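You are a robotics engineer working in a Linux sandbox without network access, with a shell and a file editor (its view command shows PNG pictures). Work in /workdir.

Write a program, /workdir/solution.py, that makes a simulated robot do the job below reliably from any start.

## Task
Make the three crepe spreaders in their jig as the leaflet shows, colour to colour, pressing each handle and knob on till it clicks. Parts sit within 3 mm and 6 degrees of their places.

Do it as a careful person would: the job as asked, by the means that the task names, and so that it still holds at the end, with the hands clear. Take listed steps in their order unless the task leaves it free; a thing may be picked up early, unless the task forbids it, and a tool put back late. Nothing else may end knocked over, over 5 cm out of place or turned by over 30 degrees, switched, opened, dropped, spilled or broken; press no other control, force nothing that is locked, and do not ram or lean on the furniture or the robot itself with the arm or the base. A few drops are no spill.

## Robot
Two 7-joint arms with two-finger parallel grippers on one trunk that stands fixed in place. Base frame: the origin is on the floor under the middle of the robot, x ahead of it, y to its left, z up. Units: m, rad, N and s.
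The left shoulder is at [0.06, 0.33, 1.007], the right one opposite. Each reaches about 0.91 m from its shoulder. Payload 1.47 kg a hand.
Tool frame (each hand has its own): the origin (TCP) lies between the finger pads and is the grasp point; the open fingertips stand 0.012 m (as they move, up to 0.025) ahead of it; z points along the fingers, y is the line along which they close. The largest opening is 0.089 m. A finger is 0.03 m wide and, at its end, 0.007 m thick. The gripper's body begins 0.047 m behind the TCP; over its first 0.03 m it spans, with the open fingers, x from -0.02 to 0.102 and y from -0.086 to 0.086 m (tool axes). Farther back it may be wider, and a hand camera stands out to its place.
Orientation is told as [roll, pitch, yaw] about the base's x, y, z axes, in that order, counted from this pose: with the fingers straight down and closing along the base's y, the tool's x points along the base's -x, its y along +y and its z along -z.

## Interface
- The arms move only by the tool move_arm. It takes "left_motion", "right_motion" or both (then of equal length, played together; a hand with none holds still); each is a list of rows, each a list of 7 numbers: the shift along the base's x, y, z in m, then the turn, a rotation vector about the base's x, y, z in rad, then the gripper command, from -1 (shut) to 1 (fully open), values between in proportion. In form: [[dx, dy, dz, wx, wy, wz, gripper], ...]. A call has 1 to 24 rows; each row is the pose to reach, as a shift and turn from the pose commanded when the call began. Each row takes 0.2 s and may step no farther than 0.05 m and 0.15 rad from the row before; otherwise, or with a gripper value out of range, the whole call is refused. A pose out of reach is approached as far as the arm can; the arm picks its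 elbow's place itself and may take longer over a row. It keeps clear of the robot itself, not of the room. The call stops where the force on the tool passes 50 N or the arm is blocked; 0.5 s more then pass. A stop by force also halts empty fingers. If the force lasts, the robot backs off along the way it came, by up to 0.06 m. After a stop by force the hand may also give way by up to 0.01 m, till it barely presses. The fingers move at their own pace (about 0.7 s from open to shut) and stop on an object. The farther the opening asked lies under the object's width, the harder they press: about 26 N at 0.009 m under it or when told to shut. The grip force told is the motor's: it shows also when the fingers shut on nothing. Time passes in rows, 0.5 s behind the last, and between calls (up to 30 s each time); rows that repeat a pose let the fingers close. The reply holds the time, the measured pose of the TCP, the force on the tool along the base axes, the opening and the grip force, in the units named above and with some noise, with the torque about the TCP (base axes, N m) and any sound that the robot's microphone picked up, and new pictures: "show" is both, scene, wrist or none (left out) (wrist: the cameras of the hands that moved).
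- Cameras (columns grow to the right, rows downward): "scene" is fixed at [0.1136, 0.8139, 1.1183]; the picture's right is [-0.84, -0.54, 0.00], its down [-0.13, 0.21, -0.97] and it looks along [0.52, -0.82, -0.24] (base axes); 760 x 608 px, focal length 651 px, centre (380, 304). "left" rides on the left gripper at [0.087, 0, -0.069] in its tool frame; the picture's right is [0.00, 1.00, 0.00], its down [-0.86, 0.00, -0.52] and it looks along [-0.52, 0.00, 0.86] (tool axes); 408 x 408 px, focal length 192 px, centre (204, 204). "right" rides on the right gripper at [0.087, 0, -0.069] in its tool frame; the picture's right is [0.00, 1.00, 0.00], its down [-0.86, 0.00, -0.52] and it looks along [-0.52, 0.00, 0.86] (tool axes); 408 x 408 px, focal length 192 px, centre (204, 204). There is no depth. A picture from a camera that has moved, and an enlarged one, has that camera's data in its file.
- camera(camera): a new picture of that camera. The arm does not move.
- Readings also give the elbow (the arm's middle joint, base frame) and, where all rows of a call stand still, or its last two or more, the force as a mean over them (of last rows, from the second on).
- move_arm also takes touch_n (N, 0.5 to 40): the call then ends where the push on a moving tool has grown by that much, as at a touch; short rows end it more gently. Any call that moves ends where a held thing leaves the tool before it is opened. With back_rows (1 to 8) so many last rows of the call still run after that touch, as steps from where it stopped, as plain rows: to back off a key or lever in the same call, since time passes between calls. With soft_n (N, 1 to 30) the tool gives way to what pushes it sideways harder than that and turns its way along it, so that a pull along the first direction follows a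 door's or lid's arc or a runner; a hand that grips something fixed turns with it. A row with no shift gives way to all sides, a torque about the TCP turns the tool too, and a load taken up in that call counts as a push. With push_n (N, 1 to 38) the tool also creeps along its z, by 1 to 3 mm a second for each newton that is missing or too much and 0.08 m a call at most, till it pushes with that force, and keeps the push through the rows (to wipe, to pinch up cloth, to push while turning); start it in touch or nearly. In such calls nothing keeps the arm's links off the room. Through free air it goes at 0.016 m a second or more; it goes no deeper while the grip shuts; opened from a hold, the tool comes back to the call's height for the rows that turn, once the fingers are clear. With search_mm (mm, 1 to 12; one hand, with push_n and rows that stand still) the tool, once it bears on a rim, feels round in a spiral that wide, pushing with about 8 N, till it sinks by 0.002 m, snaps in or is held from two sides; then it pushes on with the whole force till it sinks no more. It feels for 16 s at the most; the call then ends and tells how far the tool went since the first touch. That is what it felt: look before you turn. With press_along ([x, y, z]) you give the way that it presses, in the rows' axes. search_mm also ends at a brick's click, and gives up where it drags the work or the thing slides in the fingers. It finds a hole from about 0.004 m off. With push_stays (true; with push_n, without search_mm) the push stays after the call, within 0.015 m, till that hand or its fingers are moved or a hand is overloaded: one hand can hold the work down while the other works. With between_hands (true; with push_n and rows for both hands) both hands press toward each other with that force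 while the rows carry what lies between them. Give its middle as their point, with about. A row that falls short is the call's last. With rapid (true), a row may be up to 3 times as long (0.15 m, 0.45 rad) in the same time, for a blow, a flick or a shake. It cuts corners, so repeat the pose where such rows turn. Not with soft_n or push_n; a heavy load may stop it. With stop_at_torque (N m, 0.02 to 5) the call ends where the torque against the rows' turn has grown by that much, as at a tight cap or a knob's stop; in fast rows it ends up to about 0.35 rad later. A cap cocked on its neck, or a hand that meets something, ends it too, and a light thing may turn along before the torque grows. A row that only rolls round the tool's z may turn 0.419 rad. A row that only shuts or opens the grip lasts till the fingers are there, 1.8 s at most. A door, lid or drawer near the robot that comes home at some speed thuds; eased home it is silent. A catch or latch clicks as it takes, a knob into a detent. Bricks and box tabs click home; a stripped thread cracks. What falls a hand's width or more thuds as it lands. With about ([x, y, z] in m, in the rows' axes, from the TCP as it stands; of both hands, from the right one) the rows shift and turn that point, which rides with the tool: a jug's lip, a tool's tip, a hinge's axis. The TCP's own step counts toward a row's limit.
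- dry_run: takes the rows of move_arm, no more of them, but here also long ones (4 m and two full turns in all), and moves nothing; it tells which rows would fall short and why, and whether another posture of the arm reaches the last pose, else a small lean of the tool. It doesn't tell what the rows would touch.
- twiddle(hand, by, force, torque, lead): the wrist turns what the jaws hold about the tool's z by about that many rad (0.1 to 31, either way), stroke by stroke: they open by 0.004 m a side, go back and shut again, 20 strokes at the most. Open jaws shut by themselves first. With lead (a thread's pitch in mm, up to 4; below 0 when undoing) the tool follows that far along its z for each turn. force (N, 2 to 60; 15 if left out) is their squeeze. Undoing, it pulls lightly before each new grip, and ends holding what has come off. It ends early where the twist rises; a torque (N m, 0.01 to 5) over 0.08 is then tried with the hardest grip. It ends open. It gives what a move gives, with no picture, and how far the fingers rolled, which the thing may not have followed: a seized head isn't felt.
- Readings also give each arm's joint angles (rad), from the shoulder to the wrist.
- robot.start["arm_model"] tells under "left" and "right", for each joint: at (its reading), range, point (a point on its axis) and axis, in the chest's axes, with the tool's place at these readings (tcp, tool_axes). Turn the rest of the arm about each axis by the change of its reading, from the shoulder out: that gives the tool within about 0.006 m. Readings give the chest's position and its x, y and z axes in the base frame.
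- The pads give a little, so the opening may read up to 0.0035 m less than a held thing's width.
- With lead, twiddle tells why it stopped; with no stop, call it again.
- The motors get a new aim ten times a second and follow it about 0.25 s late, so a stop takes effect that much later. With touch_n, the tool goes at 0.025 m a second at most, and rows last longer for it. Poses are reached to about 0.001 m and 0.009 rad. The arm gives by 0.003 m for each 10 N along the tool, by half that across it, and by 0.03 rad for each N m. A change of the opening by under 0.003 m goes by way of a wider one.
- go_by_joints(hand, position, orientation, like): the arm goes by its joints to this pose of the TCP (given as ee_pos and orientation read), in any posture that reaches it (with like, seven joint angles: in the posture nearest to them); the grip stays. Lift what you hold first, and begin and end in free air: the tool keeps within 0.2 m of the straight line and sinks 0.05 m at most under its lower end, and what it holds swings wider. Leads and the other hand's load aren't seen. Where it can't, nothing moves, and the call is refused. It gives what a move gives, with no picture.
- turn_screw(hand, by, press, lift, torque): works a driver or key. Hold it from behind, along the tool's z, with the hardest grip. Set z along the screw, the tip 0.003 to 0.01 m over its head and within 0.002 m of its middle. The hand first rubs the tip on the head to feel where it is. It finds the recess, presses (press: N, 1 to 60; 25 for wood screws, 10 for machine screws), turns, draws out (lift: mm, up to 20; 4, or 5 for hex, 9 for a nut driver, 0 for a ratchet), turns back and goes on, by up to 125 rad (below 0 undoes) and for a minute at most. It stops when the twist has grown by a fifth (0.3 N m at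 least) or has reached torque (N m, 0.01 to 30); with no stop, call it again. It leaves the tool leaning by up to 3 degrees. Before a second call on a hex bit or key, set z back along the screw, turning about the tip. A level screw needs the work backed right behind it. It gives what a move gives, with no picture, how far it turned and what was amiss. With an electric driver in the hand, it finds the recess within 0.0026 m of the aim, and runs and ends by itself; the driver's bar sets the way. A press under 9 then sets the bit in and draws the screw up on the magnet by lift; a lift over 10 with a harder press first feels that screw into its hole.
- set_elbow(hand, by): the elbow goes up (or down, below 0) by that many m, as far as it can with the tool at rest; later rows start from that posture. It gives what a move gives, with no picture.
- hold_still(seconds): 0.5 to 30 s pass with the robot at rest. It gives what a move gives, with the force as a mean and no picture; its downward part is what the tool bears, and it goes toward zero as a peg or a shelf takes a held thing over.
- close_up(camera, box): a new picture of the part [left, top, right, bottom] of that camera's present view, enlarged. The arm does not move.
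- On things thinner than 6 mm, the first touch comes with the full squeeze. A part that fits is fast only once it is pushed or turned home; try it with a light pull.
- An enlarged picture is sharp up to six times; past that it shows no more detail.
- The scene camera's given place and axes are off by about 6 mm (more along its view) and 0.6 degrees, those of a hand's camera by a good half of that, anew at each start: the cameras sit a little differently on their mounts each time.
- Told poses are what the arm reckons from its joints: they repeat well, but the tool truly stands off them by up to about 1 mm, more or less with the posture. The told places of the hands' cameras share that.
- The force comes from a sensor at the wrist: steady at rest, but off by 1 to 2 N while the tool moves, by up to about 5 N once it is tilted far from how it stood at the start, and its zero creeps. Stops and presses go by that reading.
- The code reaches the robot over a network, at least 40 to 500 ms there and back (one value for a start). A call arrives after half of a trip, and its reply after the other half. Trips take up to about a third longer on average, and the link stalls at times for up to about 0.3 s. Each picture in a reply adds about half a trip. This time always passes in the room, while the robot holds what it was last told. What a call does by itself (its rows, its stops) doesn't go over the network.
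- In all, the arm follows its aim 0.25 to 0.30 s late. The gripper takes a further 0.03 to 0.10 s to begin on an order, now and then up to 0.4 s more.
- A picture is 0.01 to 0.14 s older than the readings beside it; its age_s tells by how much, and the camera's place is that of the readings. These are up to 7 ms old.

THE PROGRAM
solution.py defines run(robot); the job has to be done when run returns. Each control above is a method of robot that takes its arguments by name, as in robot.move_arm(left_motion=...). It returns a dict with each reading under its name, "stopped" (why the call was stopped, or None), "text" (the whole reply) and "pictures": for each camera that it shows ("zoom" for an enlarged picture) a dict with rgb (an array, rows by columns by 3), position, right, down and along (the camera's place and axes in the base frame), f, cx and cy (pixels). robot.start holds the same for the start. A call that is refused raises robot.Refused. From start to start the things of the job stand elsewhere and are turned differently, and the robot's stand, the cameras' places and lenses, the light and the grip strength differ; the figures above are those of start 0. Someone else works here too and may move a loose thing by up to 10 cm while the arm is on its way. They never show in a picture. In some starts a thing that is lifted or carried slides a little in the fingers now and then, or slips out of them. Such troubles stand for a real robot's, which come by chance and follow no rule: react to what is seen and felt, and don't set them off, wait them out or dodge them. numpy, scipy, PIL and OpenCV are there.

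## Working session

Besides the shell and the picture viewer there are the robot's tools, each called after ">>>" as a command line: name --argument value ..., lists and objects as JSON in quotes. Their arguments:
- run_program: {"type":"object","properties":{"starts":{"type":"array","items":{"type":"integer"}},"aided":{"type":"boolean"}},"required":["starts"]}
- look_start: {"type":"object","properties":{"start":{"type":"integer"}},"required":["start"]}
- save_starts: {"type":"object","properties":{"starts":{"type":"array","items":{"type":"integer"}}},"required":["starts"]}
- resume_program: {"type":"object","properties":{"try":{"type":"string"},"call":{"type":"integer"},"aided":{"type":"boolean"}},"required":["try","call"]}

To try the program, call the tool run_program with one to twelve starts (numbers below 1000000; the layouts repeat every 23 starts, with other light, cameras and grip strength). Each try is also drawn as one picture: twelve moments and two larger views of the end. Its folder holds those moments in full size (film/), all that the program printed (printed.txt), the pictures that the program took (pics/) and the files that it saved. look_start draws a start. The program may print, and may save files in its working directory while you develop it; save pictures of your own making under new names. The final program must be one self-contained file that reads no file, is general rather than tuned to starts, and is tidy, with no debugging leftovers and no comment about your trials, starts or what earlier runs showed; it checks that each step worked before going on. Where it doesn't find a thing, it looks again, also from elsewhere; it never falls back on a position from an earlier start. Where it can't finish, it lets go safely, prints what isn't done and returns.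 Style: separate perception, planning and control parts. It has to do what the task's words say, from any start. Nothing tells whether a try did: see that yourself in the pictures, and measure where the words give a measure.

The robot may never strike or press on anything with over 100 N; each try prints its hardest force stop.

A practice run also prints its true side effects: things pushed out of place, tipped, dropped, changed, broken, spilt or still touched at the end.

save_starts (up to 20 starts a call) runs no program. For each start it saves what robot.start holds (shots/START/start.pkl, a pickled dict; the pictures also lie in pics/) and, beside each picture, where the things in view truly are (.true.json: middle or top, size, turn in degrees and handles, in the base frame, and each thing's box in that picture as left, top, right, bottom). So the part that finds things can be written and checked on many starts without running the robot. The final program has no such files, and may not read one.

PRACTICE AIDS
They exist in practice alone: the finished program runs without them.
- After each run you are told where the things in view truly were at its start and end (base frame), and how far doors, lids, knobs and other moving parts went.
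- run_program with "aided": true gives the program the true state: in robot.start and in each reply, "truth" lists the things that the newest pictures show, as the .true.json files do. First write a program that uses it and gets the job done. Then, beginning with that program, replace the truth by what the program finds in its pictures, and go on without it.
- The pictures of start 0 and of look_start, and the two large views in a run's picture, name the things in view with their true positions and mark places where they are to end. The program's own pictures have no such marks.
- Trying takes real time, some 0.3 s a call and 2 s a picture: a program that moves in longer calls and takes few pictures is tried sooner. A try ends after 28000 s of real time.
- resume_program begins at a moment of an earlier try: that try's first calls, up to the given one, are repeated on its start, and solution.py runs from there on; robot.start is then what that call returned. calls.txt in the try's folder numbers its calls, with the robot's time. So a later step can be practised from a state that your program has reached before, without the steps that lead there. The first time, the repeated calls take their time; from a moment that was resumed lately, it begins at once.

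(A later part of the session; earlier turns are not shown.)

```bash
cd /workdir; cat src/c_percept.py
```

```text
# ======================================================================================
# Perception
# ======================================================================================

Edges = namedtuple('Edges', 'view points normals pixels found paint scale')
Fit = namedtuple('Fit', 'pose support count painted coloured error')
Sighting = namedtuple('Sighting', 'pose view')

# Spreads (three shifts, three turns) that hold a fit near its first guess.
RESTING = (0.02, 0.02, 0.0005, 0.003, 0.003, 0.06)
STANDING = (0.02, 0.02, 0.0005, 0.01, 0.01, 0.3)
LOOSE = (0.02, 0.02, 0.01, 0.3, 0.3, 0.3)
TUMBLED = (0.01, 0.01, 0.01, 0.4, 0.4, 0.4)
SEATED = (0.004, 0.004, 0.004, 0.05, 0.05, 0.05)
HELD = (0.002, 0.001, 0.002, 0.008, 0.03, 0.008)

COARSE = (0.007, 0.004, 0.002, 0.001)
CLOSE_BY = 6000  # pixels per metre


def chroma(rgb):
    """How red, green and blue a colour is, whatever its brightness; then how wooden."""
    r, g, b = np.moveaxis(np.log(rgb + 8.0), -1, 0)
    red = r - g - 0.7 * np.maximum(g - b, 0) - np.maximum(b - g, 0)
    wood = ramp(r - b, 0.08, 0.25) * ramp(r - g, -0.08, 0.0) * (1 - ramp(red, 0.25, 0.45))
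    return np.stack([red, g - np.maximum(r, b), b - np.maximum(r, g), wood], -1).astype(np.float32)


FAINT = np.array([0.10, 0.05, -0.12])
VIVID = np.array([0.45, 0.32, 0.20])


def sample(image, pixels):
    """Values of an image at pixel positions, given as an array of n x m x 2."""
    pixels = np.clip(pixels, -5, 5000).astype(np.float32)
    return np.concatenate([cv2.remap(image, pixels[k:k + 30000], None, cv2.INTER_LINEAR,
                                     borderMode=cv2.BORDER_REPLICATE) for k in range(0, len(pixels), 30000)])


class Lens:
    """How a hand's camera truly sits on its mount: a shift and a turn in the camera's axes."""

    def __init__(self):
        self.error = np.zeros(6)


class View:
    """A picture from a hand's camera, with the pose and opening of that hand."""

    def __init__(self, picture, lens, tool, opening):
        self.rgb = np.asarray(picture['rgb'], np.float32)
        self.size = np.array(self.rgb.shape[1::-1])
        axes = np.column_stack([picture['right'], picture['down'], picture['along']])
        self.told = pose(picture['position'], turn(turn_vector(axes)))
        self.focal = picture['f']
        self.centre = np.array([picture['cx'], picture['cy']]) - 0.5
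        self.lens, self.tool = lens, tool
        self.gripper = placed(tool, gripper_boxes(opening))
        self.soft = cv2.GaussianBlur(self.rgb, (0, 0), 0.7)
        self.chroma = chroma(self.soft)

    @property
    def pose(self):
        return self.told @ pose(self.lens.error[:3], turn(self.lens.error[3:]))

    def project(self, points):
        """Pixels and depths of points."""
        local = carry(inverse(self.pose), points)
        depth = np.maximum(local[..., 2], 0.005)
        return local[..., :2] / depth[..., None] * self.focal + self.centre, depth

    def rays(self, pixels):
        flat = (np.asarray(pixels, float) - self.centre) / self.focal
        return unit(np.concatenate([flat, np.ones_like(flat[..., :1])], -1)) @ self.pose[:3, :3].T

    def within(self, pixels, border=2):
        return ((pixels >= border) & (pixels <= self.size - 1 - border)).all(-1)

    def sees(self, points, boxes):
        pixels, depth = self.project(points)
        return self.within(pixels) & (depth > 0.02) & ~Boxes(self.gripper + boxes).hide(self.pose[:3, 3], points)

    def patches(self, paint):
        """Middles of the patches of one colour: vivid ones, their thickest places, and faint spots on wood."""
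        level = self.chroma[..., paint]
        wooden = cv2.blur(self.chroma[..., WOOD], (9, 9)) > 0.35
        spots = (level > FAINT[paint]) & (level - cv2.blur(level, (11, 11)) > 0.12) & wooden
        vivid = (level > VIVID[paint]).astype(np.uint8)
        depth = cv2.distanceTransform(cv2.morphologyEx(vivid, cv2.MORPH_CLOSE, np.ones((3, 3))), cv2.DIST_L2, 5)
        thickest = (depth > 4) & (depth >= cv2.dilate(depth, np.ones((11, 11))))
        found = []
        for mask, least in ((vivid, 6), (thickest, 1), (spots, 3)):
            _, _, stats, middles = cv2.connectedComponentsWithStats(mask.astype(np.uint8))
            for k in 1 + np.argsort(-stats[1:, 4])[:25]:
                if stats[k, 4] >= least and all(np.hypot(*(middles[k] - other)) > 2 for other in found):
                    found.append(middles[k])
        return np.array(found).reshape(-1, 2)


# ---- Fitting a shape's outline to the pictures ---------------------------------------

def outline(shape, at, view):
    """Points of the shape's rim and rings in a view: outward picture normals, paint, and which are rim."""
    hulls = []
    for corners, paint in shape.pieces:
        pixels, depth = view.project(carry(at, corners))
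        order = cv2.convexHull(pixels.astype(np.float32), returnPoints=False)[:, 0]
        a, b = order, np.roll(order, -1)
        side = pixels[b] - pixels[a]
        normal = unit(side[:, ::-1] * (1, -1))
        normal *= np.sign(np.sum(normal * (pixels[a] - pixels[a].mean(0))))
        ends = np.cumsum(np.linalg.norm(side, axis=1)) + 1e-9
        count = int(np.clip(ends[-1] / 3, 18, 160))
        marks = (np.arange(count) + 0.5) * ends[-1] / count
        k = np.searchsorted(ends, marks)
        share = 1 - (ends[k] - marks) / (np.linalg.norm(side[k], axis=1) + 1e-9)
        share = share * depth[a[k]] / (share * depth[a[k]] + (1 - share) * depth[b[k]])
        points = corners[a[k]] + share[:, None] * (corners[b[k]] - corners[a[k]])
        hulls.append((points, normal[k], np.full(count, paint), normal, np.sum(normal * pixels[a], 1)))
    points, normals, paints = (np.concatenate([hull[k] for hull in hulls]) for k in range(3))
    beyond = view.project(carry(at, points))[0] + 1.5 * normals
    free = ~np.any([(beyond @ normal.T < limit).all(1) for *_, normal, limit in hulls], 0)
    if shape.band:
        paints[(points[:, 2] > shape.band[0]) & (points[:, 2] < shape.band[1])] = shape.band[2]
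    groups = [(points[free], normals[free], paints[free], free[free])]
    eye = carry(inverse(at), view.pose[:3, 3])
    for ring in shape.rings:
        here, along, inside = (view.project(carry(at, ring.points + 1e-4 * way))[0]
                               for way in (0, ring.tangent, ring.inward))
        normal = unit((along - here)[:, ::-1] * (1, -1))
        normal *= -np.sign(np.sum(normal * (inside - here), 1))[:, None]
        shown = np.sum(unit(eye - ring.points) * ring.facing, 1) > 0.25
        groups.append((ring.points[shown], normal[shown], np.full(shown.sum(), ring.paint), ~shown[shown]))
    return tuple(np.concatenate(column) for column in zip(*groups))


def trace(shape, at, view, reach, blockers):
    """Look across the expected outline, as far as reach, for the edges in the picture."""
    points, normals, paint, on_rim = outline(shape, at, view)
    pixels, depth = view.project(carry(at, points))
    shown = view.within(pixels, 4) & (depth > 0.02) & ~blockers.hide(view.pose[:3, 3], carry(at, points))
    if not shown.any():
        return None
    points, normals, paint, pixels = points[shown], normals[shown], paint[shown], pixels[shown]
    scale = view.focal / depth[shown]
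    span = np.clip(reach * scale, 1.5, 40)
    steps = np.arange(-np.ceil(span.max()) - 3, np.ceil(span.max()) + 3.1, 0.5)
    line = pixels[:, None] + steps[None, :, None] * normals[:, None]
    aside = (normals[:, ::-1] * (0.8, -0.8))[:, None]
    colours = sum(sample(view.rgb, line + k * aside) for k in (-1, 0, 1)) / 3
    slope = np.zeros(colours.shape[:2])
    slope[:, 1:-1] = np.linalg.norm(colours[:, 2:] - colours[:, :-2], axis=-1)
    inner, outer, offsets = colours[:, :-8], colours[:, 8:], steps[4:-4]
    rows, column = np.arange(len(points)), np.minimum(paint, WOOD)
    level_in, level_out = chroma(inner)[rows, :, column], chroma(outer)[rows, :, column]
    light_in, light_out = inner.sum(-1) + 30, outer.sum(-1) + 30
    contrast = np.abs(inner - outer).sum(-1) / (light_in + light_out)
    faint = FAINT[np.minimum(paint, BLUE)][:, None]
    gate = np.select(
        [paint[:, None] == WOOD, paint[:, None] == DARK],
        [level_in * ramp(contrast, 0.025, 0.07), ramp(light_out / light_in, 1.1, 1.4)],
        ramp(level_in - level_out, 0.08, 0.25) * ramp(level_in, faint - 0.1, faint + 0.1))
    glare = ramp(inner.min(-1), 130, 180) * ramp(light_in / light_out, 1.1, 1.3)
    gate = np.maximum(gate, glare * on_rim[shown, None])
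    if shape.glossy and scale.min() > CLOSE_BY:
        gate = np.maximum(gate, 0.8 * ramp(contrast, 0.02, 0.08))
    near = np.exp(-0.7 * (offsets / span[:, None]) ** 2) * (np.abs(offsets) <= span[:, None])
    peak = (slope[:, 4:-4] >= slope[:, 3:-5]) & (slope[:, 4:-4] >= slope[:, 5:-3])
    merit = np.sqrt(slope[:, 4:-4]) * gate * near * peak * (gate > 0.4)
    best = merit.argmax(1)
    window = best[:, None] + np.arange(2, 7)
    weights = slope[rows[:, None], window] ** 3 + 1e-9
    offset = (steps[window] * weights).sum(1) / weights.sum(1)
    return Edges(view, points, normals, pixels + offset[:, None] * normals, merit[rows, best] > 0.8, paint, scale)


def misfit(edges, at):
    """How many pixels each outline point lies outside the edge that was found for it."""
    return np.sum((edges.view.project(carry(at, edges.points))[0] - edges.pixels) * edges.normals, 1)


def fit(shape, guess, views, spread, boxes=(), reaches=COARSE, axes=np.eye(3), pivot=(0, 0, 0)):
    """The pose near a guess at which the shape's outline lies best on the pictures' edges.

    spread tells how far the pivot may shift along, and the shape turn about, the given axes.
    The fit tells what was found of the outline (support, count) and of its coloured stretches
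    (painted, coloured), each as a share and as a number of points, and a mean error from 0 to 1.
    """
    blockers = [Boxes(view.gripper + list(boxes)) for view in views]
    basis = np.kron(np.eye(2), axes)
    stiffness = basis @ np.diag(1 / np.square(spread)) @ basis.T
    at = guess.copy()
    for reach in reaches:
        traced = [trace(shape, at, view, reach, hidden) for view, hidden in zip(views, blockers)]
        traced = [edges for edges in traced if edges]
        if not traced:
            return Fit(guess, 0.0, 0, 0.0, 0, 1.0)
        for _ in range(3):
            centre = carry(at, pivot)
            strayed = np.r_[centre - carry(guess, pivot), turn_vector(at[:3, :3] @ guess[:3, :3].T)]
            hessian, pull = stiffness.copy(), stiffness @ strayed
            for edges in traced:
                camera, points = edges.view.pose, carry(at, edges.points)
                local = carry(inverse(camera), points)
                slant = -np.sum(edges.normals * local[:, :2], 1) / local[:, 2]
                push = np.column_stack([edges.normals, slant]) @ camera[:3, :3].T * edges.scale[:, None]
                jacobian = np.hstack([push, np.cross(points - centre, push)])
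                error = misfit(edges, at)
                noise = 0.8 + 0.0003 * edges.scale
                weight = edges.found / noise ** 2 / (1 + (error / (0.3 + 0.25 * reach * edges.scale)) ** 2)
                hessian += jacobian.T @ (jacobian * weight[:, None])
                pull += jacobian.T @ (weight * error)
            step = -np.linalg.solve(hessian, pull)
            at = pose(centre + step[:3], turn(step[3:])) @ pose(-centre) @ at
    off = np.concatenate([np.where(e.found, np.abs(misfit(e, at)) / (0.6 + 0.0005 * e.scale), 1) for e in traced])
    good, painted = off < 1, np.concatenate([e.paint < WOOD for e in traced])
    coloured = good[painted].sum()
    return Fit(at, good.mean(), good.sum(), (coloured + 2 * (good.mean() - 0.15)) / (painted.sum() + 2), coloured,
               np.minimum(off, 1).mean())


def calibrate(lens, views, jig, boxes):
    """Find how a camera sits on its mount from several views of the jig; gives the jig's pose."""
    at = jig.pose
    for reach in (0.008, 0.004, 0.002, 0.001):
        traced = [trace(jig.shape, at, view, reach, Boxes(view.gripper + boxes)) for view in views]
        traced = [edges for edges in traced if edges]

        def errors(values, start=at):
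            lens.error = values[:6]
            moved = start @ pose((*values[6:8], 0), turn(Z * values[8]))
            prior = values / np.repeat((0.004, 0.008, 0.05), 3)
            return np.concatenate([(misfit(e, moved) / e.scale)[e.found] / 0.001 for e in traced] + [prior])

        values = least_squares(errors, np.r_[lens.error, 0, 0, 0], loss='soft_l1', f_scale=0.3, x_scale=0.001).x
        lens.error = values[:6]
        at = at @ pose((*values[6:8], 0), turn(Z * values[8]))
    return at


# ---- Finding things ------------------------------------------------------------------

def likeness(probes, poses, view):
    """A quick score, 0 to 1, for each of many poses: do the probes fall on the right paint?"""
    paint = probes[:, 4].astype(int)
    points = np.einsum('nij,kj->nki', poses[:, :3, :3], probes[:, :3]) + poses[:, None, :3, 3]
    pixels, depth = view.project(points)
    level = sample(view.chroma, pixels)[:, np.arange(len(paint)), paint]
    column = np.minimum(paint, BLUE)
    score = np.where(paint == WOOD, level, ramp(level, FAINT[column] - 0.1, VIVID[column]))
    rod = probes[:, 3] > 0
    if rod.any():
        along = unit(pixels[:, rod][:, -1] - pixels[:, rod][:, 0])
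        across = (along[:, ::-1] * (1, -1))[:, None]
        radius = (probes[rod, 3] * view.focal / depth[:, rod])[..., None]
        contrast = 0
        for side in (-1, 1):
            inner, outer = (sample(view.soft, pixels[:, rod] + side * across * reach)
                            for reach in (0.55 * radius, 1.3 * radius + 1))
            contrast += ramp(np.abs(inner - outer).sum(-1) / (inner + outer + 20).sum(-1), 0.02, 0.15)
        score[:, rod] *= 0.3 + 0.35 * contrast
    return np.where(view.within(pixels), score, 0.2).mean(1)


def distinct(poses, scores, points, apart, count):
    """The best poses that put the given points at clearly different places."""
    places = np.einsum('nij,kj->nki', poses[:, :3, :3], points) + poses[:, None, :3, 3]
    scores, chosen = scores.copy(), []
    while len(chosen) < count and scores.max(initial=0) > 0.3:
        k = scores.argmax()
        chosen.append(poses[k])
        scores[np.linalg.norm(places - places[k], axis=-1).max(1) < apart] = 0
    return chosen


def on_patches(shape, view, attitudes):
    """Poses that put one of the shape's anchors on a patch of its colour.

    attitudes are poses with the rotations and heights to try.
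    """
    eye, poses = view.pose[:3, 3], [attitudes[:0]]
    rays = {paint: view.rays(view.patches(paint)) for paint in {paint for _, paint in shape.anchors}}
    for anchor, paint in shape.anchors:
        offset = attitudes[:, :3, :3] @ anchor
        drop = attitudes[:, 2, 3] + offset[:, 2] - eye[2]
        for ray in rays[paint][rays[paint][:, 2] < -0.2]:
            moved = attitudes.copy()
            moved[:, :3, 3] = eye + ray * (drop / ray[2])[:, None] - offset
            poses.append(moved[drop < -0.02])
    return np.concatenate(poses)


def on_wood(bar, view, world):
    """Poses of a bar that lies level, dots down, with its middle where the view shows wood."""
    low, high = world.bench()
    grid = np.stack(np.meshgrid(*map(np.arange, low, high, (0.008, 0.008)), [0]), -1).reshape(-1, 3)
    poses = []
    for height in (0, BOARD, 0.03):
        attitudes = headings(48, bar.lying(turn(X * np.pi), TABLE + height))[:24]
        middles = grid + carry(attitudes[0], bar.middle)
        wooden = sample(view.chroma, view.project(middles)[0][None])[0, :, WOOD] > 0.5
        places = grid[wooden & view.sees(middles, [])]
        poses.append(np.tile(attitudes, (len(places), 1, 1)))
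        poses[-1][:, :3, 3] += np.repeat(places, len(attitudes), 0)
    return np.concatenate(poses)


def guesses(thing, probes, view, poses, world, count):
    """The likeliest of many poses, leaving out those that are hidden, off the bench or inside other things."""
    scores = likeness(probes, poses, view) if len(poses) else np.zeros(0)
    best = np.argsort(-scores)[:3000]
    poses, scores = poses[best], scores[best]
    if thing in world.parts and len(poses):
        middles, anchors = (poses[:, :3, :3] @ point + poses[:, :3, 3]
                            for point in (thing.middle, thing.shape.anchors[0][0]))
        low, high = world.bench()
        scores *= ((middles[:, :2] > low) & (middles[:, :2] < high)).all(1)
        scores *= Boxes(world.boxes(without=[thing, world.base_of(thing)])).distance(middles) > 0.35 * thing.width
        scores *= view.sees(anchors + thing.width / 2 * unit(view.pose[:3, 3] - anchors), world.boxes(without=[thing]))
    return distinct(poses, scores, probes[:, :3], 0.012, count)


def convincing(found):
    """Whether enough of a shape was found. Glare may wash out some of its colour if the rest fits well."""
    return found.count >= 12 and (min(found.support, found.painted) > 0.55 or found.support + found.painted > 1.25)


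def merit(found):
    return (found.support + found.painted + 0.3 * ramp(found.coloured, 0, 8)) * found.count / (found.count + 10)


def best_of(fits):
    return max(filter(convincing, fits), key=merit, default=None)


def fits_by_colour(thing, view, attitudes, spread, world, count):
    """The convincing fits of a thing to the patches of its colour in a view."""
    starts = guesses(thing, thing.shape.probes, view, on_patches(thing.shape, view, attitudes), world, count)
    boxes = world.boxes(without=[thing])
    return list(filter(convincing, (fit(thing.shape, start, [view], spread, boxes, pivot=thing.middle)
                                    for start in starts)))


def headings(count, attitude):
    return np.array([pose(rotation=turn(Z * 2 * np.pi * k / count)) @ attitude for k in range(count)])


def find_upright(thing, views, world):
    """Find a thing the right way up, on the table or in the stand."""
    height, count, spread = {
        'jig': (0, 120, RESTING), 'bar': (BAR_HEIGHT, 180, RESTING),
        'handle': (STAND_TOP, 1, STANDING), 'knob': (0, 1, RESTING)}[thing.kind]
    attitudes = headings(count, pose(Z * (TABLE + height)))
    singles = [found for view in views for found in fits_by_colour(thing, view, attitudes, spread, world, 4)]
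    singles = sorted(singles, key=merit, reverse=True)[:4]
    joint = best_of(fit(thing.shape, found.pose, views, spread, world.boxes(without=[thing]), pivot=thing.middle)
                    for found in singles)
    return joint or best_of(found for found in singles if found.support > 0.8 and found.count > 60)


def fallen_attitudes(part):
    """Rotations and heights in which a dropped part may lie: on the table, the board or other parts."""
    if part.kind == 'handle':
        leans = [turn(Y * (np.pi / 2 - rise)) for rise in (-0.3, -0.15, 0, 0.15, 0.3, 0.5, 0.8, 1.1, 1.35, 1.57)]
    elif part.kind == 'bar':
        leans = [turn(Y * rise) @ turn(X * roll) for rise in (-0.16, 0, 0.16) for roll in (0, -1.57, 1.57)]
        leans.append(turn(-Y * np.pi / 2))
    else:
        leans = [np.eye(3)]
    return np.concatenate([headings(1 if part.kind == 'knob' else 90, part.lying(lean, TABLE + height))
                           for lean, height in product(leans, (0, BOARD, 0.03))])


def is_scenery(bar, at, view, world):
    """Whether a bar's fit has only caught other wood: a known thing, or a strip of the jig's darker board."""
    eye, boxes = view.pose[:3, 3], world.boxes(without=[bar])
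    spine = carry(at, bar.middle + np.outer(np.linspace(-0.45, 0.45, 12), X * BAR_LENGTH[bar.colour]))
    rays = unit(spine + Z * BAR_HEIGHT / 2 - eye)
    on_table = eye + rays * ((TABLE - eye[2]) / rays[:, 2:])
    if Boxes(world.boxes(without=[bar, world.jig])).hide(eye, on_table).mean() > 0.6:
        return True
    board = carry(world.jig.pose, [(*np.multiply(shares, BOARD_HALF), BOARD + 0.001)
                                   for shares in product(np.linspace(-0.95, 0.95, 24), repeat=2)])
    aside = np.linalg.norm(unit(board - eye)[:, None] - rays, axis=-1).min(1) * np.linalg.norm(spine[6] - eye)
    board = board[(aside < 0.03) & view.sees(board, boxes + placed(at, bar.shape.boxes))]
    if len(board) < 8:
        return False
    own, beside = (np.median(sample(view.soft, view.project(points)[0][None]).sum(-1)) for points in (on_table, board))
    return own < 1.33 * beside


def find_anyhow(part, view, world):
    """Find a part however it lies. A knob is taken for a ball; a bar needn't show its dots."""
    attitudes = np.concatenate([fallen_attitudes(part), world.seat(part)[None]])
    fits = fits_by_colour(part, view, attitudes, LOOSE, world, 10 if part.kind == 'knob' else 6)
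    if part.kind != 'bar':
        return best_of(fits)
    boxes = world.boxes(without=[part])
    spine = np.array([(x, 0, -BAR_HEIGHT / 2, 0.0125, WOOD)
                      for x in np.linspace(-1, 1, 8) * (BAR_LENGTH[part.colour] / 2 - 0.006)])
    starts = guesses(part, spine, view, on_wood(part, view, world), world, 12)
    starts += [] if part.pose is None else [part.pose @ roll for roll in part.rolls()]
    fits += [fit(part.shape, start, [view], LOOSE, boxes, pivot=part.middle) for start in starts]
    fits = [found for found in fits
            if convincing(found) and found.count > 40 and not is_scenery(part, found.pose, view, world)]
    found = min(fits, key=lambda found: found.error, default=None)
    return found and best_of(fit(part.shape, found.pose @ roll, [view], LOOSE, boxes, pivot=part.middle)
                             for roll in part.rolls())


def lacks_hole(at, view):
    """Whether a knob's base would face the camera, and yet no hole shows in it."""
    hole, face = (sample(view.soft, view.project(carry(at, spokes(12) * radius))[0][None]).sum(-1)
                  for radius in (0.002, 0.0075))
    return angle_between(view.pose[:3, 3] - at[:3, 3], -at[:3, 2]) < 0.9 and hole.min() > 0.7 * np.median(face)


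def fit_turned_knob(knob, at, views, boxes):
    """The best fit of a knob about a pose, whichever way its axis points."""
    axes = [axis for axis in product((-1, 0, 1), repeat=3) if any(axis)]
    starts = [knob.turned(at, turn(Z * heading_of(axis)) @ turn(Y * angle_between(Z, np.array(axis)))) for axis in axes]
    fits = [fit(knob.shape, start, views, TUMBLED, boxes, COARSE[1:], pivot=knob.middle) for start in starts]
    return min(fits, key=lambda found: found.error + 0.3 * any(lacks_hole(found.pose, view) for view in views))


def fit_sightings(part, sightings, world):
    """The pose of a part that agrees with sightings from several sides, or None."""
    views, boxes = [sighting.view for sighting in sightings], world.boxes(without=[part])
    if part.kind != 'knob':
        rolls = part.rolls() if part.kind == 'bar' else [np.eye(4)]
        found = best_of(fit(part.shape, sighting.pose @ roll, views, LOOSE, boxes, pivot=part.middle)
                        for sighting in sightings for roll in rolls)
        return found and found.pose
    found = fit_turned_knob(part, sightings[-1].pose, views, boxes)
    if not convincing(found):
        return None
    return part.turned(found.pose, np.eye(3)) if is_upright(found.pose) else found.pose


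def find_held(part, views, guess, boxes):
    """A part between the fingers: where it is expected, or slid and pivoted between the pads."""
    tool, half = views[0].tool, part.shape.boxes[0][1]
    pad = carry(tool, 0.012 * Z)

    def fit_from(start, reaches=COARSE):
        return fit(part.shape, start, views, HELD, boxes, reaches, tool[:3, :3], carry(inverse(start), pad))

    unmoved = min(fit_from(guess), fit_from(guess, COARSE[2:]), key=lambda found: found.error)
    if part.kind == 'knob':
        turned = unmoved if unmoved.error < 0.2 else fit_turned_knob(part, unmoved.pose, views, boxes)
        return best_of([turned if turned.error < min(unmoved.error - 0.1, 0.25) else unmoved])
    along = guess[:3, half.argmax()]
    across = np.cross(along, tool[:3, 1])
    poses = np.array([pose(pad, turn(tool[:3, 1] * angle)) @ shifted(guess, along * slide + across * aside - pad)
                      for angle, slide, aside in product(np.arange(-1.2, 1.21, 0.06),
                                                         np.arange(-1, 1.01, 0.05) * half.max(), (-0.008, 0, 0.008))])
    others = distinct(poses, likeness(part.shape.probes, poses, views[0]), part.shape.probes[:, :3], 0.008, 3)
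    others += [shifted(guess, along * slide) for slide in np.arange(-0.04, 0.021, 0.005)]
    moved = max(map(fit_from, others), key=merit)
    return best_of([moved if merit(moved) > merit(unmoved) + 0.12 else unmoved])


def find_again(thing, views, world):
    """A loose thing close to where it is thought to be, or None."""
    return best_of([fit(thing.shape, thing.pose, views, RESTING, world.boxes(without=[thing]), pivot=thing.middle)])


def find_base(part, views, world):
    """The thing that a part goes on, measured anew about the part's seat, or None. It needn't show its colour."""
    base = world.base_of(part)
    seat = carry(inverse(base.pose), world.seat(part)[:3, 3])
    lean = 0.012 if part.kind == 'knob' else 0.003
    spread = (0.003, 0.003, 0.0005, lean, lean, 0.02)
    found = fit(base.shape, base.pose, views, spread, world.boxes(without=[base]), pivot=seat)
    return found if found.support > 0.6 and found.count >= 12 else None


def is_seated(part, views, world):
    """Whether the views show a part in its place."""
    seat = world.seat(part)
    found = fit(part.shape, seat, views, SEATED, world.boxes(without=[part]), pivot=part.middle)
    return convincing(found) and found.coloured > 3 and part.apart(seat, found.pose) < 0.004


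def find_leaflet(views):
    """The leaflet's pose from its pale edges against the table, or None."""
    up, half = turn(Y * LEAFLET_LEAN) @ Z, LEAFLET_WIDTH / 2
    inner = [Y * y + 0.008 * up for y in np.linspace(0.01 - half, half - 0.01, 14)]
    outer = [Y * y - 0.01 * X for y in np.linspace(0.01 - half, half - 0.01, 14)]
    for side, height in product((-1, 1), (0.01, 0.03, 0.05, 0.07)):
        inner.append(Y * side * (half - 0.008) + height * up)
        outer.append(Y * side * (half + 0.01) + height * up)

    def score(x, y, yaw):
        places = np.stack(np.meshgrid(x, y, [TABLE]), -1).reshape(-1, 1, 3)
        total, seen = 0, 3
        for view in views:
            a, b = (view.project(places + np.array(points) @ turn(Z * yaw).T)[0] for points in (inner, outer))
            paper, table = np.log(sample(view.soft, a) + 8), np.log(sample(view.soft, b) + 8)
            pale = 1 - ramp(np.ptp(paper, axis=-1), 0.3, 0.45)
            shown = view.within(a) & view.within(b)
            total = total + (shown * pale * np.clip(paper[..., 0] - table[..., 0], -0.1, 0.4) / 0.4).sum(1)
            seen = seen + shown.sum(1)
        k = np.argmax(total / seen)
        return (total / seen)[k], *places[k, 0, :2], yaw

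    _, x, y, yaw = max(score(np.arange(0.68, 1.0, 0.008), np.arange(-0.5, 0.65, 0.015), yaw)
                       for yaw in np.arange(-0.45, 0.46, 0.045))
    near = np.arange(-0.016, 0.017, 0.002)
    best, x, y, yaw = max(score(x + near, y + near, yaw + more) for more in np.arange(-0.04, 0.041, 0.01))
    return pose((x, y, TABLE), turn(Z * yaw)) if best > 0.5 else None
```

```bash
cd /workdir; cat src/d_plan.py
```

```text
# ======================================================================================
# Planning
# ======================================================================================

Style = namedtuple('Style', 'grip opening cost')
Route = namedtuple('Route', 'path postures')
Pick = namedtuple('Pick', 'arm grip opening approach')
Place = namedtuple('Place', 'goal spin watch')

EASY_POSTURE = np.array([0, 0.7, 0, 2.0, 0, 0.0, 0])
REHEARSALS = 40
OVERHEAD = 1.06
LOOK_LEVEL = TABLE + 0.035
WATCH_DISTANCE = 0.065
LIFT = 0.04
# How deep a part goes into its seat, and from where (above, before, aside) the seat may be looked at.
ENTRY = {'bar': CRADLE_TOP - BOARD, 'handle': TENON, 'knob': PEG}
SEAT_WATCH = {'bar': [(0.042, 0, 0)], 'handle': [(0.052, 0.025, 0)],
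              'knob': [(0.028, 0.05, 0), (0.028, 0.04, 0.04), (0.028, 0.04, -0.04)]}


def attitude(heading, tilt):
    """A tool's rotation: the fingers lean from straight down toward a heading, the camera on top."""
    return turn(Z * heading) @ turn(-Y * tilt) @ np.diag([1.0, -1.0, -1.0])


def home_of(world, outward):
    """Where a hand waits: high up, to its own side, and clear of the wall."""
    y = max(0.42 * outward, world.bench()[0][1] + 0.17)
    return pose((0.47, y, 1.08), attitude(0.2 * outward, 0.4))


def balls_at(frames, balls):
    """Balls that ride on each of many frames."""
    centres = np.einsum('nij,kj->nki', frames[:, :3, :3], balls[:, :3]) + frames[:, None, :3, 3]
    return np.concatenate([centres, np.broadcast_to(balls[:, 3:], centres.shape[:2] + (1,))], -1)


def unlikeness(tools, other):
    """How much each tool pose differs from another; a radian counts as much as 0.15 m."""
    return (np.linalg.norm(turn_vector(tools[:, :3, :3] @ other[:3, :3].T), axis=1)
            + np.linalg.norm(tools[:, :3, 3] - other[:3, 3], axis=1) / 0.15)


def straight(start, goal, step=0.025, long_way=False):
    """Poses along a line, after the start; the turn is split into one about the vertical and a lean."""
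    quaternion = Rotation.from_matrix(goal[:3, :3] @ start[:3, :3].T).as_quat()
    twist = wrap(2 * np.arctan2(quaternion[2], quaternion[3]))
    lean = turn_vector(turn(-Z * twist) @ goal[:3, :3] @ start[:3, :3].T)
    if long_way:
        twist -= np.copysign(2 * np.pi, twist)
    shift = goal[:3, 3] - start[:3, 3]
    count = int(max(np.linalg.norm(shift) / step, np.hypot(twist, np.linalg.norm(lean)) / (4 * step))) + 1
    return [pose(start[:3, 3] + share * shift, turn(Z * share * twist) @ turn(share * lean) @ start[:3, :3])
            for share in np.arange(1, count + 1) / count]


def detours(start, goal):
    """Paths between two poses, the short and low ones first."""
    low, high = sorted((start[2, 3], goal[2, 3]))
    lines = [([], [])]
    for height, front in product((low, low + 0.03, high, high + 0.03, high + 0.08, high + 0.15, high + 0.24), (9, 0.53, 0.44)):
        sides = []
        for end in (start, goal):
            raised = shifted(end, Z * max(height - end[2, 3], 0))
            drawn = shifted(raised, X * min(front - end[0, 3], 0))
            sides.append([raised, drawn, shifted(drawn, Z * (height - drawn[2, 3]))])
        if height < 1.2 and (front > 1 or max(start[0, 3], goal[0, 3]) > front):
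            lines.append((sides[0], sides[1][::-1]))

    def effort(line):
        points = np.array([corner[:3, 3] for corner in (start, *line[0], *line[1], goal)])
        return np.linalg.norm(np.diff(points, axis=0), axis=1) @ (points[1:, 2] + points[:-1, 2] - 2 * TABLE + 0.1)

    far_round = angle_between(start[:3, 1], goal[:3, 1]) > 1.6
    for long_way, (out, back) in product((False, True)[:1 + far_round], sorted(lines, key=effort)):
        corners, path = [start, *out, *back, goal], []
        for k, (a, b) in enumerate(zip(corners, corners[1:])):
            if not np.allclose(a, b, atol=1e-4):
                path += straight(a, b, long_way=long_way and k == len(out)) + [b]
        yield np.array(path or [goal])


def kink(joints):
    """How near each posture is to a straight wrist that is rolled askew, where a small move needs a wide swing."""
    return ramp(-np.abs(joints[:, 5]), -0.3, 0) * np.abs(np.sin(joints[:, 4]))


def restless(postures):
    """The steps between postures in which the robot, left to itself, may swing its elbow in unforeseen ways."""
    delicate = (kink(postures) > 0.3) | (np.abs(postures[:, ::2]).max(1) > 2.6)
    return delicate[1:] | delicate[:-1] | (np.abs(np.diff(postures, axis=0)).max(1) > 0.23)


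class Arm:
    """The joints of one arm, as the robot describes them, and the state they are in."""

    def __init__(self, start, side):
        model = start['arm_model'][side]
        chest = pose(start['chest position'], np.array(start['chest axes']).T)
        self.side, self.outward = side, 1 if side == 'left' else -1
        self.zero, self.limits = np.array(model['at']), np.array(model['range'])
        self.points = carry(chest, model['point'])
        self.axes = unit(np.array(model['axis']) @ chest[:3, :3].T)
        self.skews = np.cross(np.eye(3), self.axes[:, None])
        self.zero_tool = chest @ pose(model['tcp'], np.array(model['tool_axes']).T)
        self.tool, self.joints = self.zero_tool, self.zero
        self.home = self.home_joints = None
        self.shunned = []

    def set_home(self, world):
        self.home = home_of(world, self.outward)
        self.home_joints = self.easiest(self.home[None])[0][0]

    def forward(self, joints):
        """Tool poses, and the points and directions of the joints' axes, for many postures."""
        angles = (joints - self.zero)[..., None, None]
        turns = np.eye(3) + np.sin(angles) * self.skews + (1 - np.cos(angles)) * (self.skews @ self.skews)
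        frames = np.tile(np.eye(4), (len(joints), 7, 1, 1))
        frames[..., :3, :3] = turns
        frames[..., :3, 3] = self.points - np.einsum('nkij,kj->nki', turns, self.points)
        for k in range(1, 7):
            frames[:, k] = frames[:, k - 1] @ frames[:, k]
        points = np.einsum('nkij,kj->nki', frames[..., :3, :3], self.points) + frames[..., :3, 3]
        return frames[:, 6] @ self.zero_tool, points, np.einsum('nkij,kj->nki', frames[..., :3, :3], self.axes)

    def solve(self, tools, joints, steps, relax=0.0):
        """The postures nearest to the given ones that reach the tool poses, and which of them do.

        With relax, the spare freedom of the arm is used to bring its rolling joints toward zero.
        """
        for _ in range(steps):
            now, points, axes = self.forward(joints)
            turns = turn_vector(tools[:, :3, :3] @ now[:, :3, :3].transpose(0, 2, 1))
            error = np.hstack([tools[:, :3, 3] - now[:, :3, 3], 0.3 * turns])
            reached = np.linalg.norm(error, axis=1) < 0.001
            if reached.all() and not relax:
                break
            columns = np.concatenate([np.cross(axes, now[:, None, :3, 3] - points), 0.3 * axes], -1)
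            wish = -relax * joints * (0.3, 0, 1, 0, 0.6, 0, 0.4)
            square = columns.transpose(0, 2, 1) @ columns + 1e-4 * np.eye(6)
            rest = error - np.einsum('nk,nki->ni', wish, columns)
            step = wish + (columns @ np.linalg.solve(square, rest[..., None]))[..., 0]
            step /= np.maximum(np.abs(step).max(1, keepdims=True) / 0.3, 1)
            joints = np.clip(joints + step, *self.limits.T)
        return joints, reached

    def easiest(self, tools):
        """An easy posture for each tool pose, and which poses are in reach."""
        joints, _ = self.solve(tools, np.tile(EASY_POSTURE, (len(tools), 1)), 22, relax=0.4)
        return self.solve(tools, joints, 6)

    def slack(self, joints):
        """How far each posture is from a joint's limit or a stretched elbow."""
        to_limits = np.minimum(joints - self.limits[:, 0], self.limits[:, 1] - joints)
        return np.minimum(to_limits.min(-1), joints[..., 3] - 0.55)

    def track(self, path, joints):
        """The postures that the arm takes along a path, or None if it can't follow."""
        postures, least = [joints], min(0.05, self.slack(joints) - 0.02)
        for tool in path:
            (joints,), (reached,) = self.solve(tool[None], joints[None], 6)
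            if not reached or self.slack(joints) < least:
                return None
            postures.append(joints)
        postures = np.array(postures)
        ends, middles = (self.forward(some)[0][:, :3, 3] for some in (postures, (postures[1:] + postures[:-1]) / 2))
        strays = np.linalg.norm(middles - (ends[1:] + ends[:-1]) / 2, axis=1)
        return postures[1:] if strays.max() < 0.012 else None

    def balls(self, joints):
        """Balls that fill the arm from the elbow to the wrist, with a margin, for many postures."""
        _, points, axes = self.forward(joints)
        elbow, wrist = points[:, 3], points[:, 4]
        bend = wrist + axes[:, 4] * np.sum((elbow - wrist) * axes[:, 4], 1, keepdims=True)
        corner = points[:, 6] + axes[:, 6] * np.sum((wrist - points[:, 6]) * axes[:, 6], 1, keepdims=True)
        balls = [(corner, 0.06), (wrist + 0.025 * axes[:, 5], 0.068), (wrist - 0.025 * axes[:, 5], 0.068),
                 *((wrist + share * (bend - wrist), 0.08) for share in (0.2, 0.4, 0.6, 0.8)),
                 (bend, 0.07), (elbow, 0.095)]
        return np.stack([np.column_stack([centre, np.full(len(joints), radius)]) for centre, radius in balls], 1)


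class Room:
    """Tells how much room an arm has, with its fingers at some opening and perhaps a part in them."""

    def __init__(self, world, arm, opening, without=(), part=None, hold=None):
        self.arm = arm
        # A held part may slide in the fingers, so it is given a wider berth where there is one.
        self.berths = (0.025,) if part is None else (0.042, 0.025)
        fingers, body = gripper_balls(opening)
        self.hand = np.vstack([fingers + (0, 0, 0, 0.001), body + (0, 0, 0, 0.005)])
        if part is not None:
            self.hand = np.vstack([self.hand, balls_at(hold[None], part.shape.balls)[0]])
        idle = -arm.outward
        other_arm = box((0, home_of(world, idle)[1, 3] - 0.1 * idle, 1.06), (0.55, 0.6 * idle, 1.6))
        self.things = Boxes(world.boxes(without) + world.walls() + [other_arm])
        self.trunk = Boxes([box((-0.3, -0.4, 0), (0.13, 0.4, 1.07))])

    def gaps(self, balls, trunk=True):
        """For each set of balls, the least gap to the things and to the table."""
        centres, radii = balls[..., :3].reshape(-1, 3), balls[..., 3]
        away = np.concatenate([self.things.distance(centres[k:k + 5000]) for k in range(0, len(centres), 5000)])
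        if trunk:
            away = np.minimum(away, self.trunk.distance(centres))
        return (away.reshape(radii.shape) - radii).min(1), (balls[..., 2] - radii).min(1) - TABLE

    def of_hand(self, tools):
        return np.minimum(*self.gaps(balls_at(np.asarray(tools), self.hand)))

    def of_arm(self, postures):
        balls = self.arm.balls(postures)
        return np.minimum.reduce([*self.gaps(balls[:, :3]), *self.gaps(balls[:, 3:], trunk=False)])

    def over_table(self, tools):
        """Which tool poses keep the hand off the table, with the fingers level or pointing down."""
        lowest = tools[:, 2, 3] + (tools[:, 2, :3] @ self.hand[:, :3].T - self.hand[:, 3]).min(1)
        return (tools[:, 2, 2] < 0.15) & (lowest > TABLE)

    def crowding(self, tools):
        """A cost for each tool pose that grows as the hand nears things; infinite where it touches."""
        cost, possible = np.full(len(tools), np.inf), np.flatnonzero(self.over_table(tools))
        if len(possible):
            gap, height = self.gaps(balls_at(tools[possible], self.hand))
            tight = 1.5 * ramp(-gap, -0.012, 0) ** 2 + 1.5 * ramp(-np.minimum(gap, height), -0.002, 0)
            cost[possible] = np.where(gap > 0, tight, np.inf)
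        return cost

    def strain(self, tools, cost):
        """Adds to finite costs how awkward each tool pose is for the arm."""
        cost, possible = cost.copy(), np.flatnonzero(np.isfinite(cost))
        if len(possible):
            joints, reached = self.arm.easiest(tools[possible])
            slack, room = self.arm.slack(joints), self.of_arm(joints)
            awkward = (2 * ramp(-slack, -0.5, 0) ** 2 + ramp(-room, -0.03, 0) + kink(joints)
                       + 0.04 * np.square(joints[:, ::2]).sum(1))
            cost[possible] += np.where(reached & (slack > 0.08) & (room > 0), awkward, np.inf)
        for tool in self.arm.shunned:
            cost += 3 * ramp(-unlikeness(tools, tool), -0.9, 0)
        return cost

    def can_swing(self, start, end):
        """Whether the way is clear when all joints go evenly from one posture to another."""
        postures = np.linspace(start, end, 25)
        gaps = np.minimum(self.of_hand(self.arm.forward(postures)[0]) - 0.015, self.of_arm(postures))
        return gaps.min() > min(0, gaps[0] - 0.003)

    def follow(self, path, joints, need=0.0):
        """The postures along a path, or None if it is blocked or out of reach."""
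        if np.any(self.of_hand(path) < need):
            return None
        postures = self.arm.track(path, joints)
        if postures is None or self.of_arm(postures).min() < min(0, self.of_arm(joints[None])[0] - 0.003):
            return None
        return postures

    def routes(self, start, joints, goal):
        """Clear routes to a goal."""
        first, last = self.of_hand([start, goal])
        for berth, path in product(self.berths, detours(start, goal)):
            from_start, from_goal = (np.linalg.norm(path[:, :2, 3] - end[:2, 3], axis=1) for end in (start, goal))
            need = np.minimum(np.minimum(first + 0.2 * from_start, last + 0.2 * from_goal), berth) - 0.004
            postures = self.follow(path, joints, need)
            if postures is not None:
                yield Route(path, postures)

    def ways_up(self, start, joints):
        """Clear routes to above all things, where the arm may change its posture freely."""
        for near, far in ((0.42, 0.7), (0.5, 0.6), (0.5, 0.5)):
            goal = start.copy()
            goal[0, 3], goal[2, 3] = np.clip(start[0, 3], near, far), max(start[2, 3], OVERHEAD)
            if self.arm.solve(goal[None], joints[None], 15)[1][0]:
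                yield from islice(self.routes(start, joints, goal), 1)

    def swing_up(self, joints):
        """A posture above all things to which the arm can go by its joints, or None."""
        postures = np.array([joints + share * (self.arm.home_joints - joints) + np.eye(7)[1] * lift
                             for share, lift in product((0, 0.2, 0.4, 0.7, 1), np.arange(-0.9, 0.91, 0.15))])
        postures = postures[(self.arm.forward(postures)[0][:, 2, 3] > OVERHEAD) & (self.arm.slack(postures) > -0.1)]
        nearest_first = postures[np.argsort(np.linalg.norm(postures - joints, axis=1))]
        return next((posture for posture in nearest_first if self.can_swing(joints, posture)), None)

    def approach(self, goal, joints):
        """A route down to a goal from above all things that ends in the given posture, or None."""
        for path, postures in self.ways_up(goal, joints):
            if self.can_swing(self.arm.home_joints, postures[-1]):
                return Route(np.array([*path[::-1], goal, goal]), np.array([*postures[::-1], joints, joints]))
        return None


# ---- Grasps --------------------------------------------------------------------------

def spins(part):
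    """The turns that leave a part looking the same."""
    return headings(2 if part.kind == 'bar' else 24, np.eye(4))


def hold_of(part, grip):
    """A part's pose in the tool frame once the fingers are shut: the pads turn a bar's faces flat to them."""
    hold = inverse(grip)
    if part.kind != 'bar':
        return hold
    face = max((side * hold[:3, k] for k in (1, 2) for side in (-1, 1)), key=lambda normal: normal[1])
    return part.turned(hold, turn(unit(np.cross(face, Y)) * angle_between(face, Y)) @ hold[:3, :3])


def styles(part, any_way):
    """Ways to hold a part, the best first: the tool's pose in the part's frame, the opening before, and a cost.

    With any_way, also those that only serve to turn a fallen part over or to get it out of a tight place.
    """
    rolls, leans, lifts = [np.eye(4)], (0,), (0,)
    if part.kind == 'bar':
        spots = [(part.middle + X * x, 25 * abs(x)) for x in (0, -0.02, 0.02)]
        tilts, best, depths = (0, 0.2, 0.35, 0.5, 0.65, 0.8, 0.95), 0.5, (0.007, 0.0045, 0.002, -0.001)
        rolls = part.rolls() if any_way else rolls
        if abs(part.pose[2, 0]) > 0.9:
            tilts, best = (0, -0.2, -0.4), -0.2
        else:
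            tilts, leans = tilts + (-0.2, -0.4) * any_way, (0, -0.2, 0.2, -0.4, 0.4)
    elif part.kind == 'handle':
        spots = [(Z * (HANDLE_LENGTH[part.colour] / 2 + z), 20 * abs(z - 0.005)) for z in (0.005, -0.012, 0.025, 0.045)]
        tilts, best, depths = (1.0, 1.15, 1.3, 1.45, 1.57), 1.25, (0.017, 0.008, 0.0045, 0.0025)
        tilts = np.outer((-1, 1), np.linspace(0.7, 2.44, 7)).ravel() if any_way else tilts
    else:
        spots = [(part.middle, 0)]
        tilts, best, depths = (0.05, 0.25, 0.45, 0.65, 0.85, 1.05, 1.25, 1.4, 1.55), 0.75, (0.011, 0.009, 0.006, 0.003)
        best = best if is_upright(part.pose) else 1.35
        if any_way and is_upright(part.pose):
            tilts, depths = np.arange(-0.5, 1.2, 0.2), (0.011, 0.007, 0.003, 0.0005, -0.0015)
            leans = (0, -0.15, 0.15, -0.3, 0.3, -0.45, 0.45)
        elif any_way:
            tilts, lifts = np.arange(-3.1, 3.2, 0.2), (0, -0.006, 0.006)
    found, frames = [], part.pose @ spins(part)
    squat = part.kind == 'bar' or (part.kind == 'knob' and is_upright(part.pose))
    for roll, lean in product(rolls, leans):
        side = part.turned(roll, roll[:3, :3] @ turn(X * lean))
        askew = abs(lean) * (14 if part.kind == 'bar' else 3)
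        for (spot, off_centre), tilt, lift, (rank, depth), (spare, tight) in product(
                spots, tilts, lifts, enumerate(depths), ((0.02, 0), (0.008, 1.2))):
            # A leaning hand holds a squat part with the lower half of its pads, to keep them off the table.
            lift += 0.008 * np.clip(2 * np.sin(tilt), -1, 1) * squat
            grip = side @ pose(spot, attitude(0, tilt)) @ pose((lift, 0, depth - fingertip(part.width)))
            steepest = (frames @ grip)[:, 2, 2].min()
            awkward = 1 + steepest if any_way else abs(tilt - best)
            if steepest < 0.15:
                found.append(Style(grip, part.width + spare, off_centre + askew + awkward + 0.35 * rank + tight))
    return sorted(found, key=lambda style: style.cost)


def ways_out(tool):
    """Directions in which an open hand can come to a part or leave it, the better ones first."""
    back = -tool[:3, 2]
    if abs(tool[2, 1]) > 0.15:
        return (back,)
    return (Z, back) if back[2] > 0.6 else (back, unit(back + Z), Z)


def seat_watches(part, tool, goal):
    """From where a hand that holds a part may look at a goal, given the hand's pose when the part is there.

    Those come first whose camera is to one side of the bar, so that a handle stands out against the board.
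    """
    ahead = unit(np.cross(Z, tool[:3, 1]))
    watches = [shifted(tool, Z * above - ahead * before + np.cross(Z, ahead) * aside)
               for above, before, aside in SEAT_WATCH[part.kind]]
    return sorted(watches, key=lambda watch: -min(abs(carry(watch, CAMERA_MOUNT)[1] - goal[1, 3]), 0.03))


class Planner:
    def __init__(self, world, arms):
        self.world, self.arms = world, arms

    def costs(self, arm, part, frames, choices):
        """For each style and each pose of a part: the cost of having the hand there, open and shut."""
        tools = np.array([frames @ style.grip for style in choices])
        shut = Room(self.world, arm, part.width, [part])
        cost = np.zeros(tools.shape[:2])
        for opening in {style.opening for style in choices}:
            rows = np.array([style.opening == opening for style in choices])
            crowding = Room(self.world, arm, opening, [part]).crowding(tools[rows].reshape(-1, 4, 4))
            cost[rows] = crowding.reshape(-1, len(frames))
        tools = tools.reshape(-1, 4, 4)
        return shut.strain(tools, np.where(shut.over_table(tools), cost.ravel(), np.inf)).reshape(cost.shape)

    def pick(self, part, goals, any_way=False):
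        """The best way to take a part so that it can be brought to one of the goals, or None."""
        picks = (self.rehearse(arm, part, grip, opening, goals)
                 for arm, grip, opening in islice(self.grasps(part, goals, any_way), REHEARSALS))
        return next(filter(None, picks), None)

    def grasps(self, part, goals, any_way):
        """Grasps that have room both where a part is and at one of the goals, the better ones first."""
        turns, choices = spins(part), styles(part, any_way)
        frames = (np.array(goals)[:, None] @ turns).reshape(-1, 4, 4)
        for tier in [choices[:14]] + [choices[k:k + 56] for k in range(14, len(choices), 56)]:
            options = []
            for arm in self.arms if tier else ():
                taking = self.costs(arm, part, part.pose @ turns, tier)
                usable = np.flatnonzero(np.isfinite(taking).any(1))
                if len(usable):
                    held = [tier[k]._replace(grip=inverse(hold_of(part, tier[k].grip))) for k in usable]
                    leaving = self.costs(arm, part, frames, held).min(1)
                    options += [(tier[k].cost + taking[k, s] + last, arm, tier[k], turns[s])
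                                for k, last in zip(usable, leaving) for s in np.argsort(taking[k])[:4]]
            options = sorted((option for option in options if np.isfinite(option[0])), key=lambda option: option[0])
            for _, arm, style, spin in options[:4] + options[4::5][:8]:
                yield arm, spin @ style.grip, style.opening

    def rehearse(self, arm, part, grip, opening, goals):
        """Goes through a whole transfer in thought; gives the pick if all of it works."""
        tool = part.pose @ grip
        joints, lifted = arm.easiest(tool[None])[0][0], shifted(tool, Z * LIFT)
        beside = Room(self.world, arm, opening, [part])
        lifting = beside.follow(straight(tool, lifted, 0.01), joints)
        if lifting is None or not self.place(arm, part, hold_of(part, grip), goals, lifted, lifting[-1]):
            return None
        for way in ways_out(tool):
            watch = shifted(tool, way * WATCH_DISTANCE)
            leaving = beside.follow(straight(tool, watch, 0.01), joints)
            if leaving is not None:
                approach = Room(self.world, arm, opening).approach(watch, leaving[-1])
                if approach:
                    return Pick(arm, grip, opening, approach)
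        return None

    def place(self, arm, part, hold, goals, start, joints):
        """The best way to bring a held part to one of the goals and leave it there, or None."""
        options = list(product(goals, spins(part)))
        tools = np.array([goal @ spin @ inverse(hold) for goal, spin in options])
        released = Room(self.world, arm, part.width + 0.008, [part])
        loaded = Room(self.world, arm, part.width, [part], part, hold)
        swing = np.linalg.norm(turn_vector(tools[:, :3, :3] @ start[:3, :3].T), axis=1)
        travel = np.linalg.norm(tools[:, :3, 3] - start[:3, 3], axis=1)
        cost = released.strain(tools, released.crowding(tools) + 0.25 * swing + travel)
        for k in np.argsort(cost)[:min(4, np.isfinite(cost).sum())]:
            for watch in seat_watches(part, tools[k], options[k][0]):
                above = shifted(tools[k], Z * (watch[2, 3] - tools[k][2, 3]))
                descent = straight(watch, above) + straight(above, tools[k], 0.01)
                for route in islice(loaded.routes(start, joints, watch), 1):
                    if released.follow(descent, route.postures[-1]) is not None:
                        return Place(*options[k], watch)
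        return None

    def viewpoints(self, arm, point, distance, shown):
        """Tool poses from which an arm's camera sees a point: easy and near ones, and unlike the views shown."""
        sight = unit(np.array([-0.38, 0, 0.925]))
        bearing = heading_of(point - arm.points[0])
        choices = list(product(np.arange(-1.8, 1.81, 0.3), (0.15, 0.4, 0.65, 0.9, 1.15), (0, 0.06, 0.12)))
        rotations = np.array([attitude(bearing + aside, tilt) for aside, tilt, _ in choices])
        farther = np.array(choices)[:, 2]
        eyes = point - (distance + farther)[:, None] * (rotations @ sight)
        tools = np.array([pose(eye - rotation @ CAMERA_MOUNT, rotation) for eye, rotation in zip(eyes, rotations)])
        room = Room(self.world, arm, FULL_OPENING)
        cost = np.where(room.of_hand(tools) > 0.025, 12 * farther, np.inf)
        for aside in 0.01 * spokes(4):
            cost += Boxes(self.world.boxes()).hide(point + aside, eyes)
        for view in shown:
            cost += 3 * ramp(-unlikeness(tools, view.tool), -1.8, 0) ** 2
        cost = room.strain(tools, cost)
        return [(cost[k], tools[k]) for k in np.argsort(cost)[:6] if np.isfinite(cost[k])]

    def free_spots(self, part, near, count):
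        """A few points of the table with room around them for a part, close to a point."""
        low, high = self.world.bench()
        spots = np.array([(x, y, TABLE) for x in np.arange(low[0] + 0.17, high[0] - 0.36, 0.03)
                          for y in np.arange(low[1] + 0.25, high[1] - 0.15, 0.03)])
        room = Boxes(self.world.boxes(without=[part])).distance(spots + 0.01 * Z) - part.shape.boxes[0][1].max()
        cost = np.linalg.norm(spots - near, axis=1) + 6 * np.maximum(0.07 - room, 0)
        chosen = []
        for _ in range(count):
            chosen.append(spots[cost.argmin()])
            cost[np.linalg.norm(spots - chosen[-1], axis=1) < 0.1] = np.inf
        return chosen

    def stands(self, bar, near):
        """Poses of a bar stood on end in which a hand can easily take it by the side with the dots."""
        spots = self.free_spots(bar, (self.world.jig.pose[0, 3], near[1], TABLE), 7)
        on_end = bar.lying(turn(-Y * np.pi / 2), 0)
        goals = np.array([pose(spot, turn(Z * angle)) @ on_end for spot in spots for angle in np.linspace(-1.2, 1.2, 7)])
        style = Style(pose(bar.middle + 0.02 * X, attitude(0, -0.3)) @ pose(-0.018 * Z), bar.width + 0.02, 0)
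        cost = np.minimum(*(self.costs(arm, bar, goals, [style])[0] for arm in self.arms))
        return list(goals[np.argsort(cost)[:18]])

    def rests(self, part, at):
        """Lists of poses in which a part that is now at a pose can be left on the table.

        The handiest attitude comes first and the present one last. A bar that can't be laid the right way
        up is stood on end to be taken anew: with its dots toward a hand, or else a quarter turn from that.
        """
        spots, all_round = self.free_spots(part, at[:3, 3], 4), np.arange(8) * np.pi / 4

        def resting(rotation, angles):
            return [pose(spot, turn(Z * angle)) @ part.lying(rotation, 0) for spot in spots for angle in angles]

        if part.kind == 'bar':
            yield resting(np.eye(3), all_round[:4])
            stands = self.stands(part, at[:3, 3])
            yield stands
            yield [stand @ roll for stand in stands for roll in part.rolls()[1::2]]
        else:
            if part.kind == 'knob' and is_upright(at):
                yield resting(np.eye(3), [0])
            yield resting(turn(Y * np.pi / 2), (-0.7, 0, 0.7))
        yield resting(at[:3, :3], all_round)

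    def lookouts(self, near):
        """Points of the bench to look at for a lost thing, the likeliest first."""
        low, high = self.world.bench()
        points = [np.array([x, y, LOOK_LEVEL]) for x in np.linspace(low[0] + 0.16, high[0] - 0.2, 3)
                  for y in np.linspace(low[1] + 0.18, high[1] - 0.18, 4)]
        return [np.array([*near[:2], LOOK_LEVEL])] * 3 + sorted(points, key=lambda point: np.linalg.norm(point - near))
```

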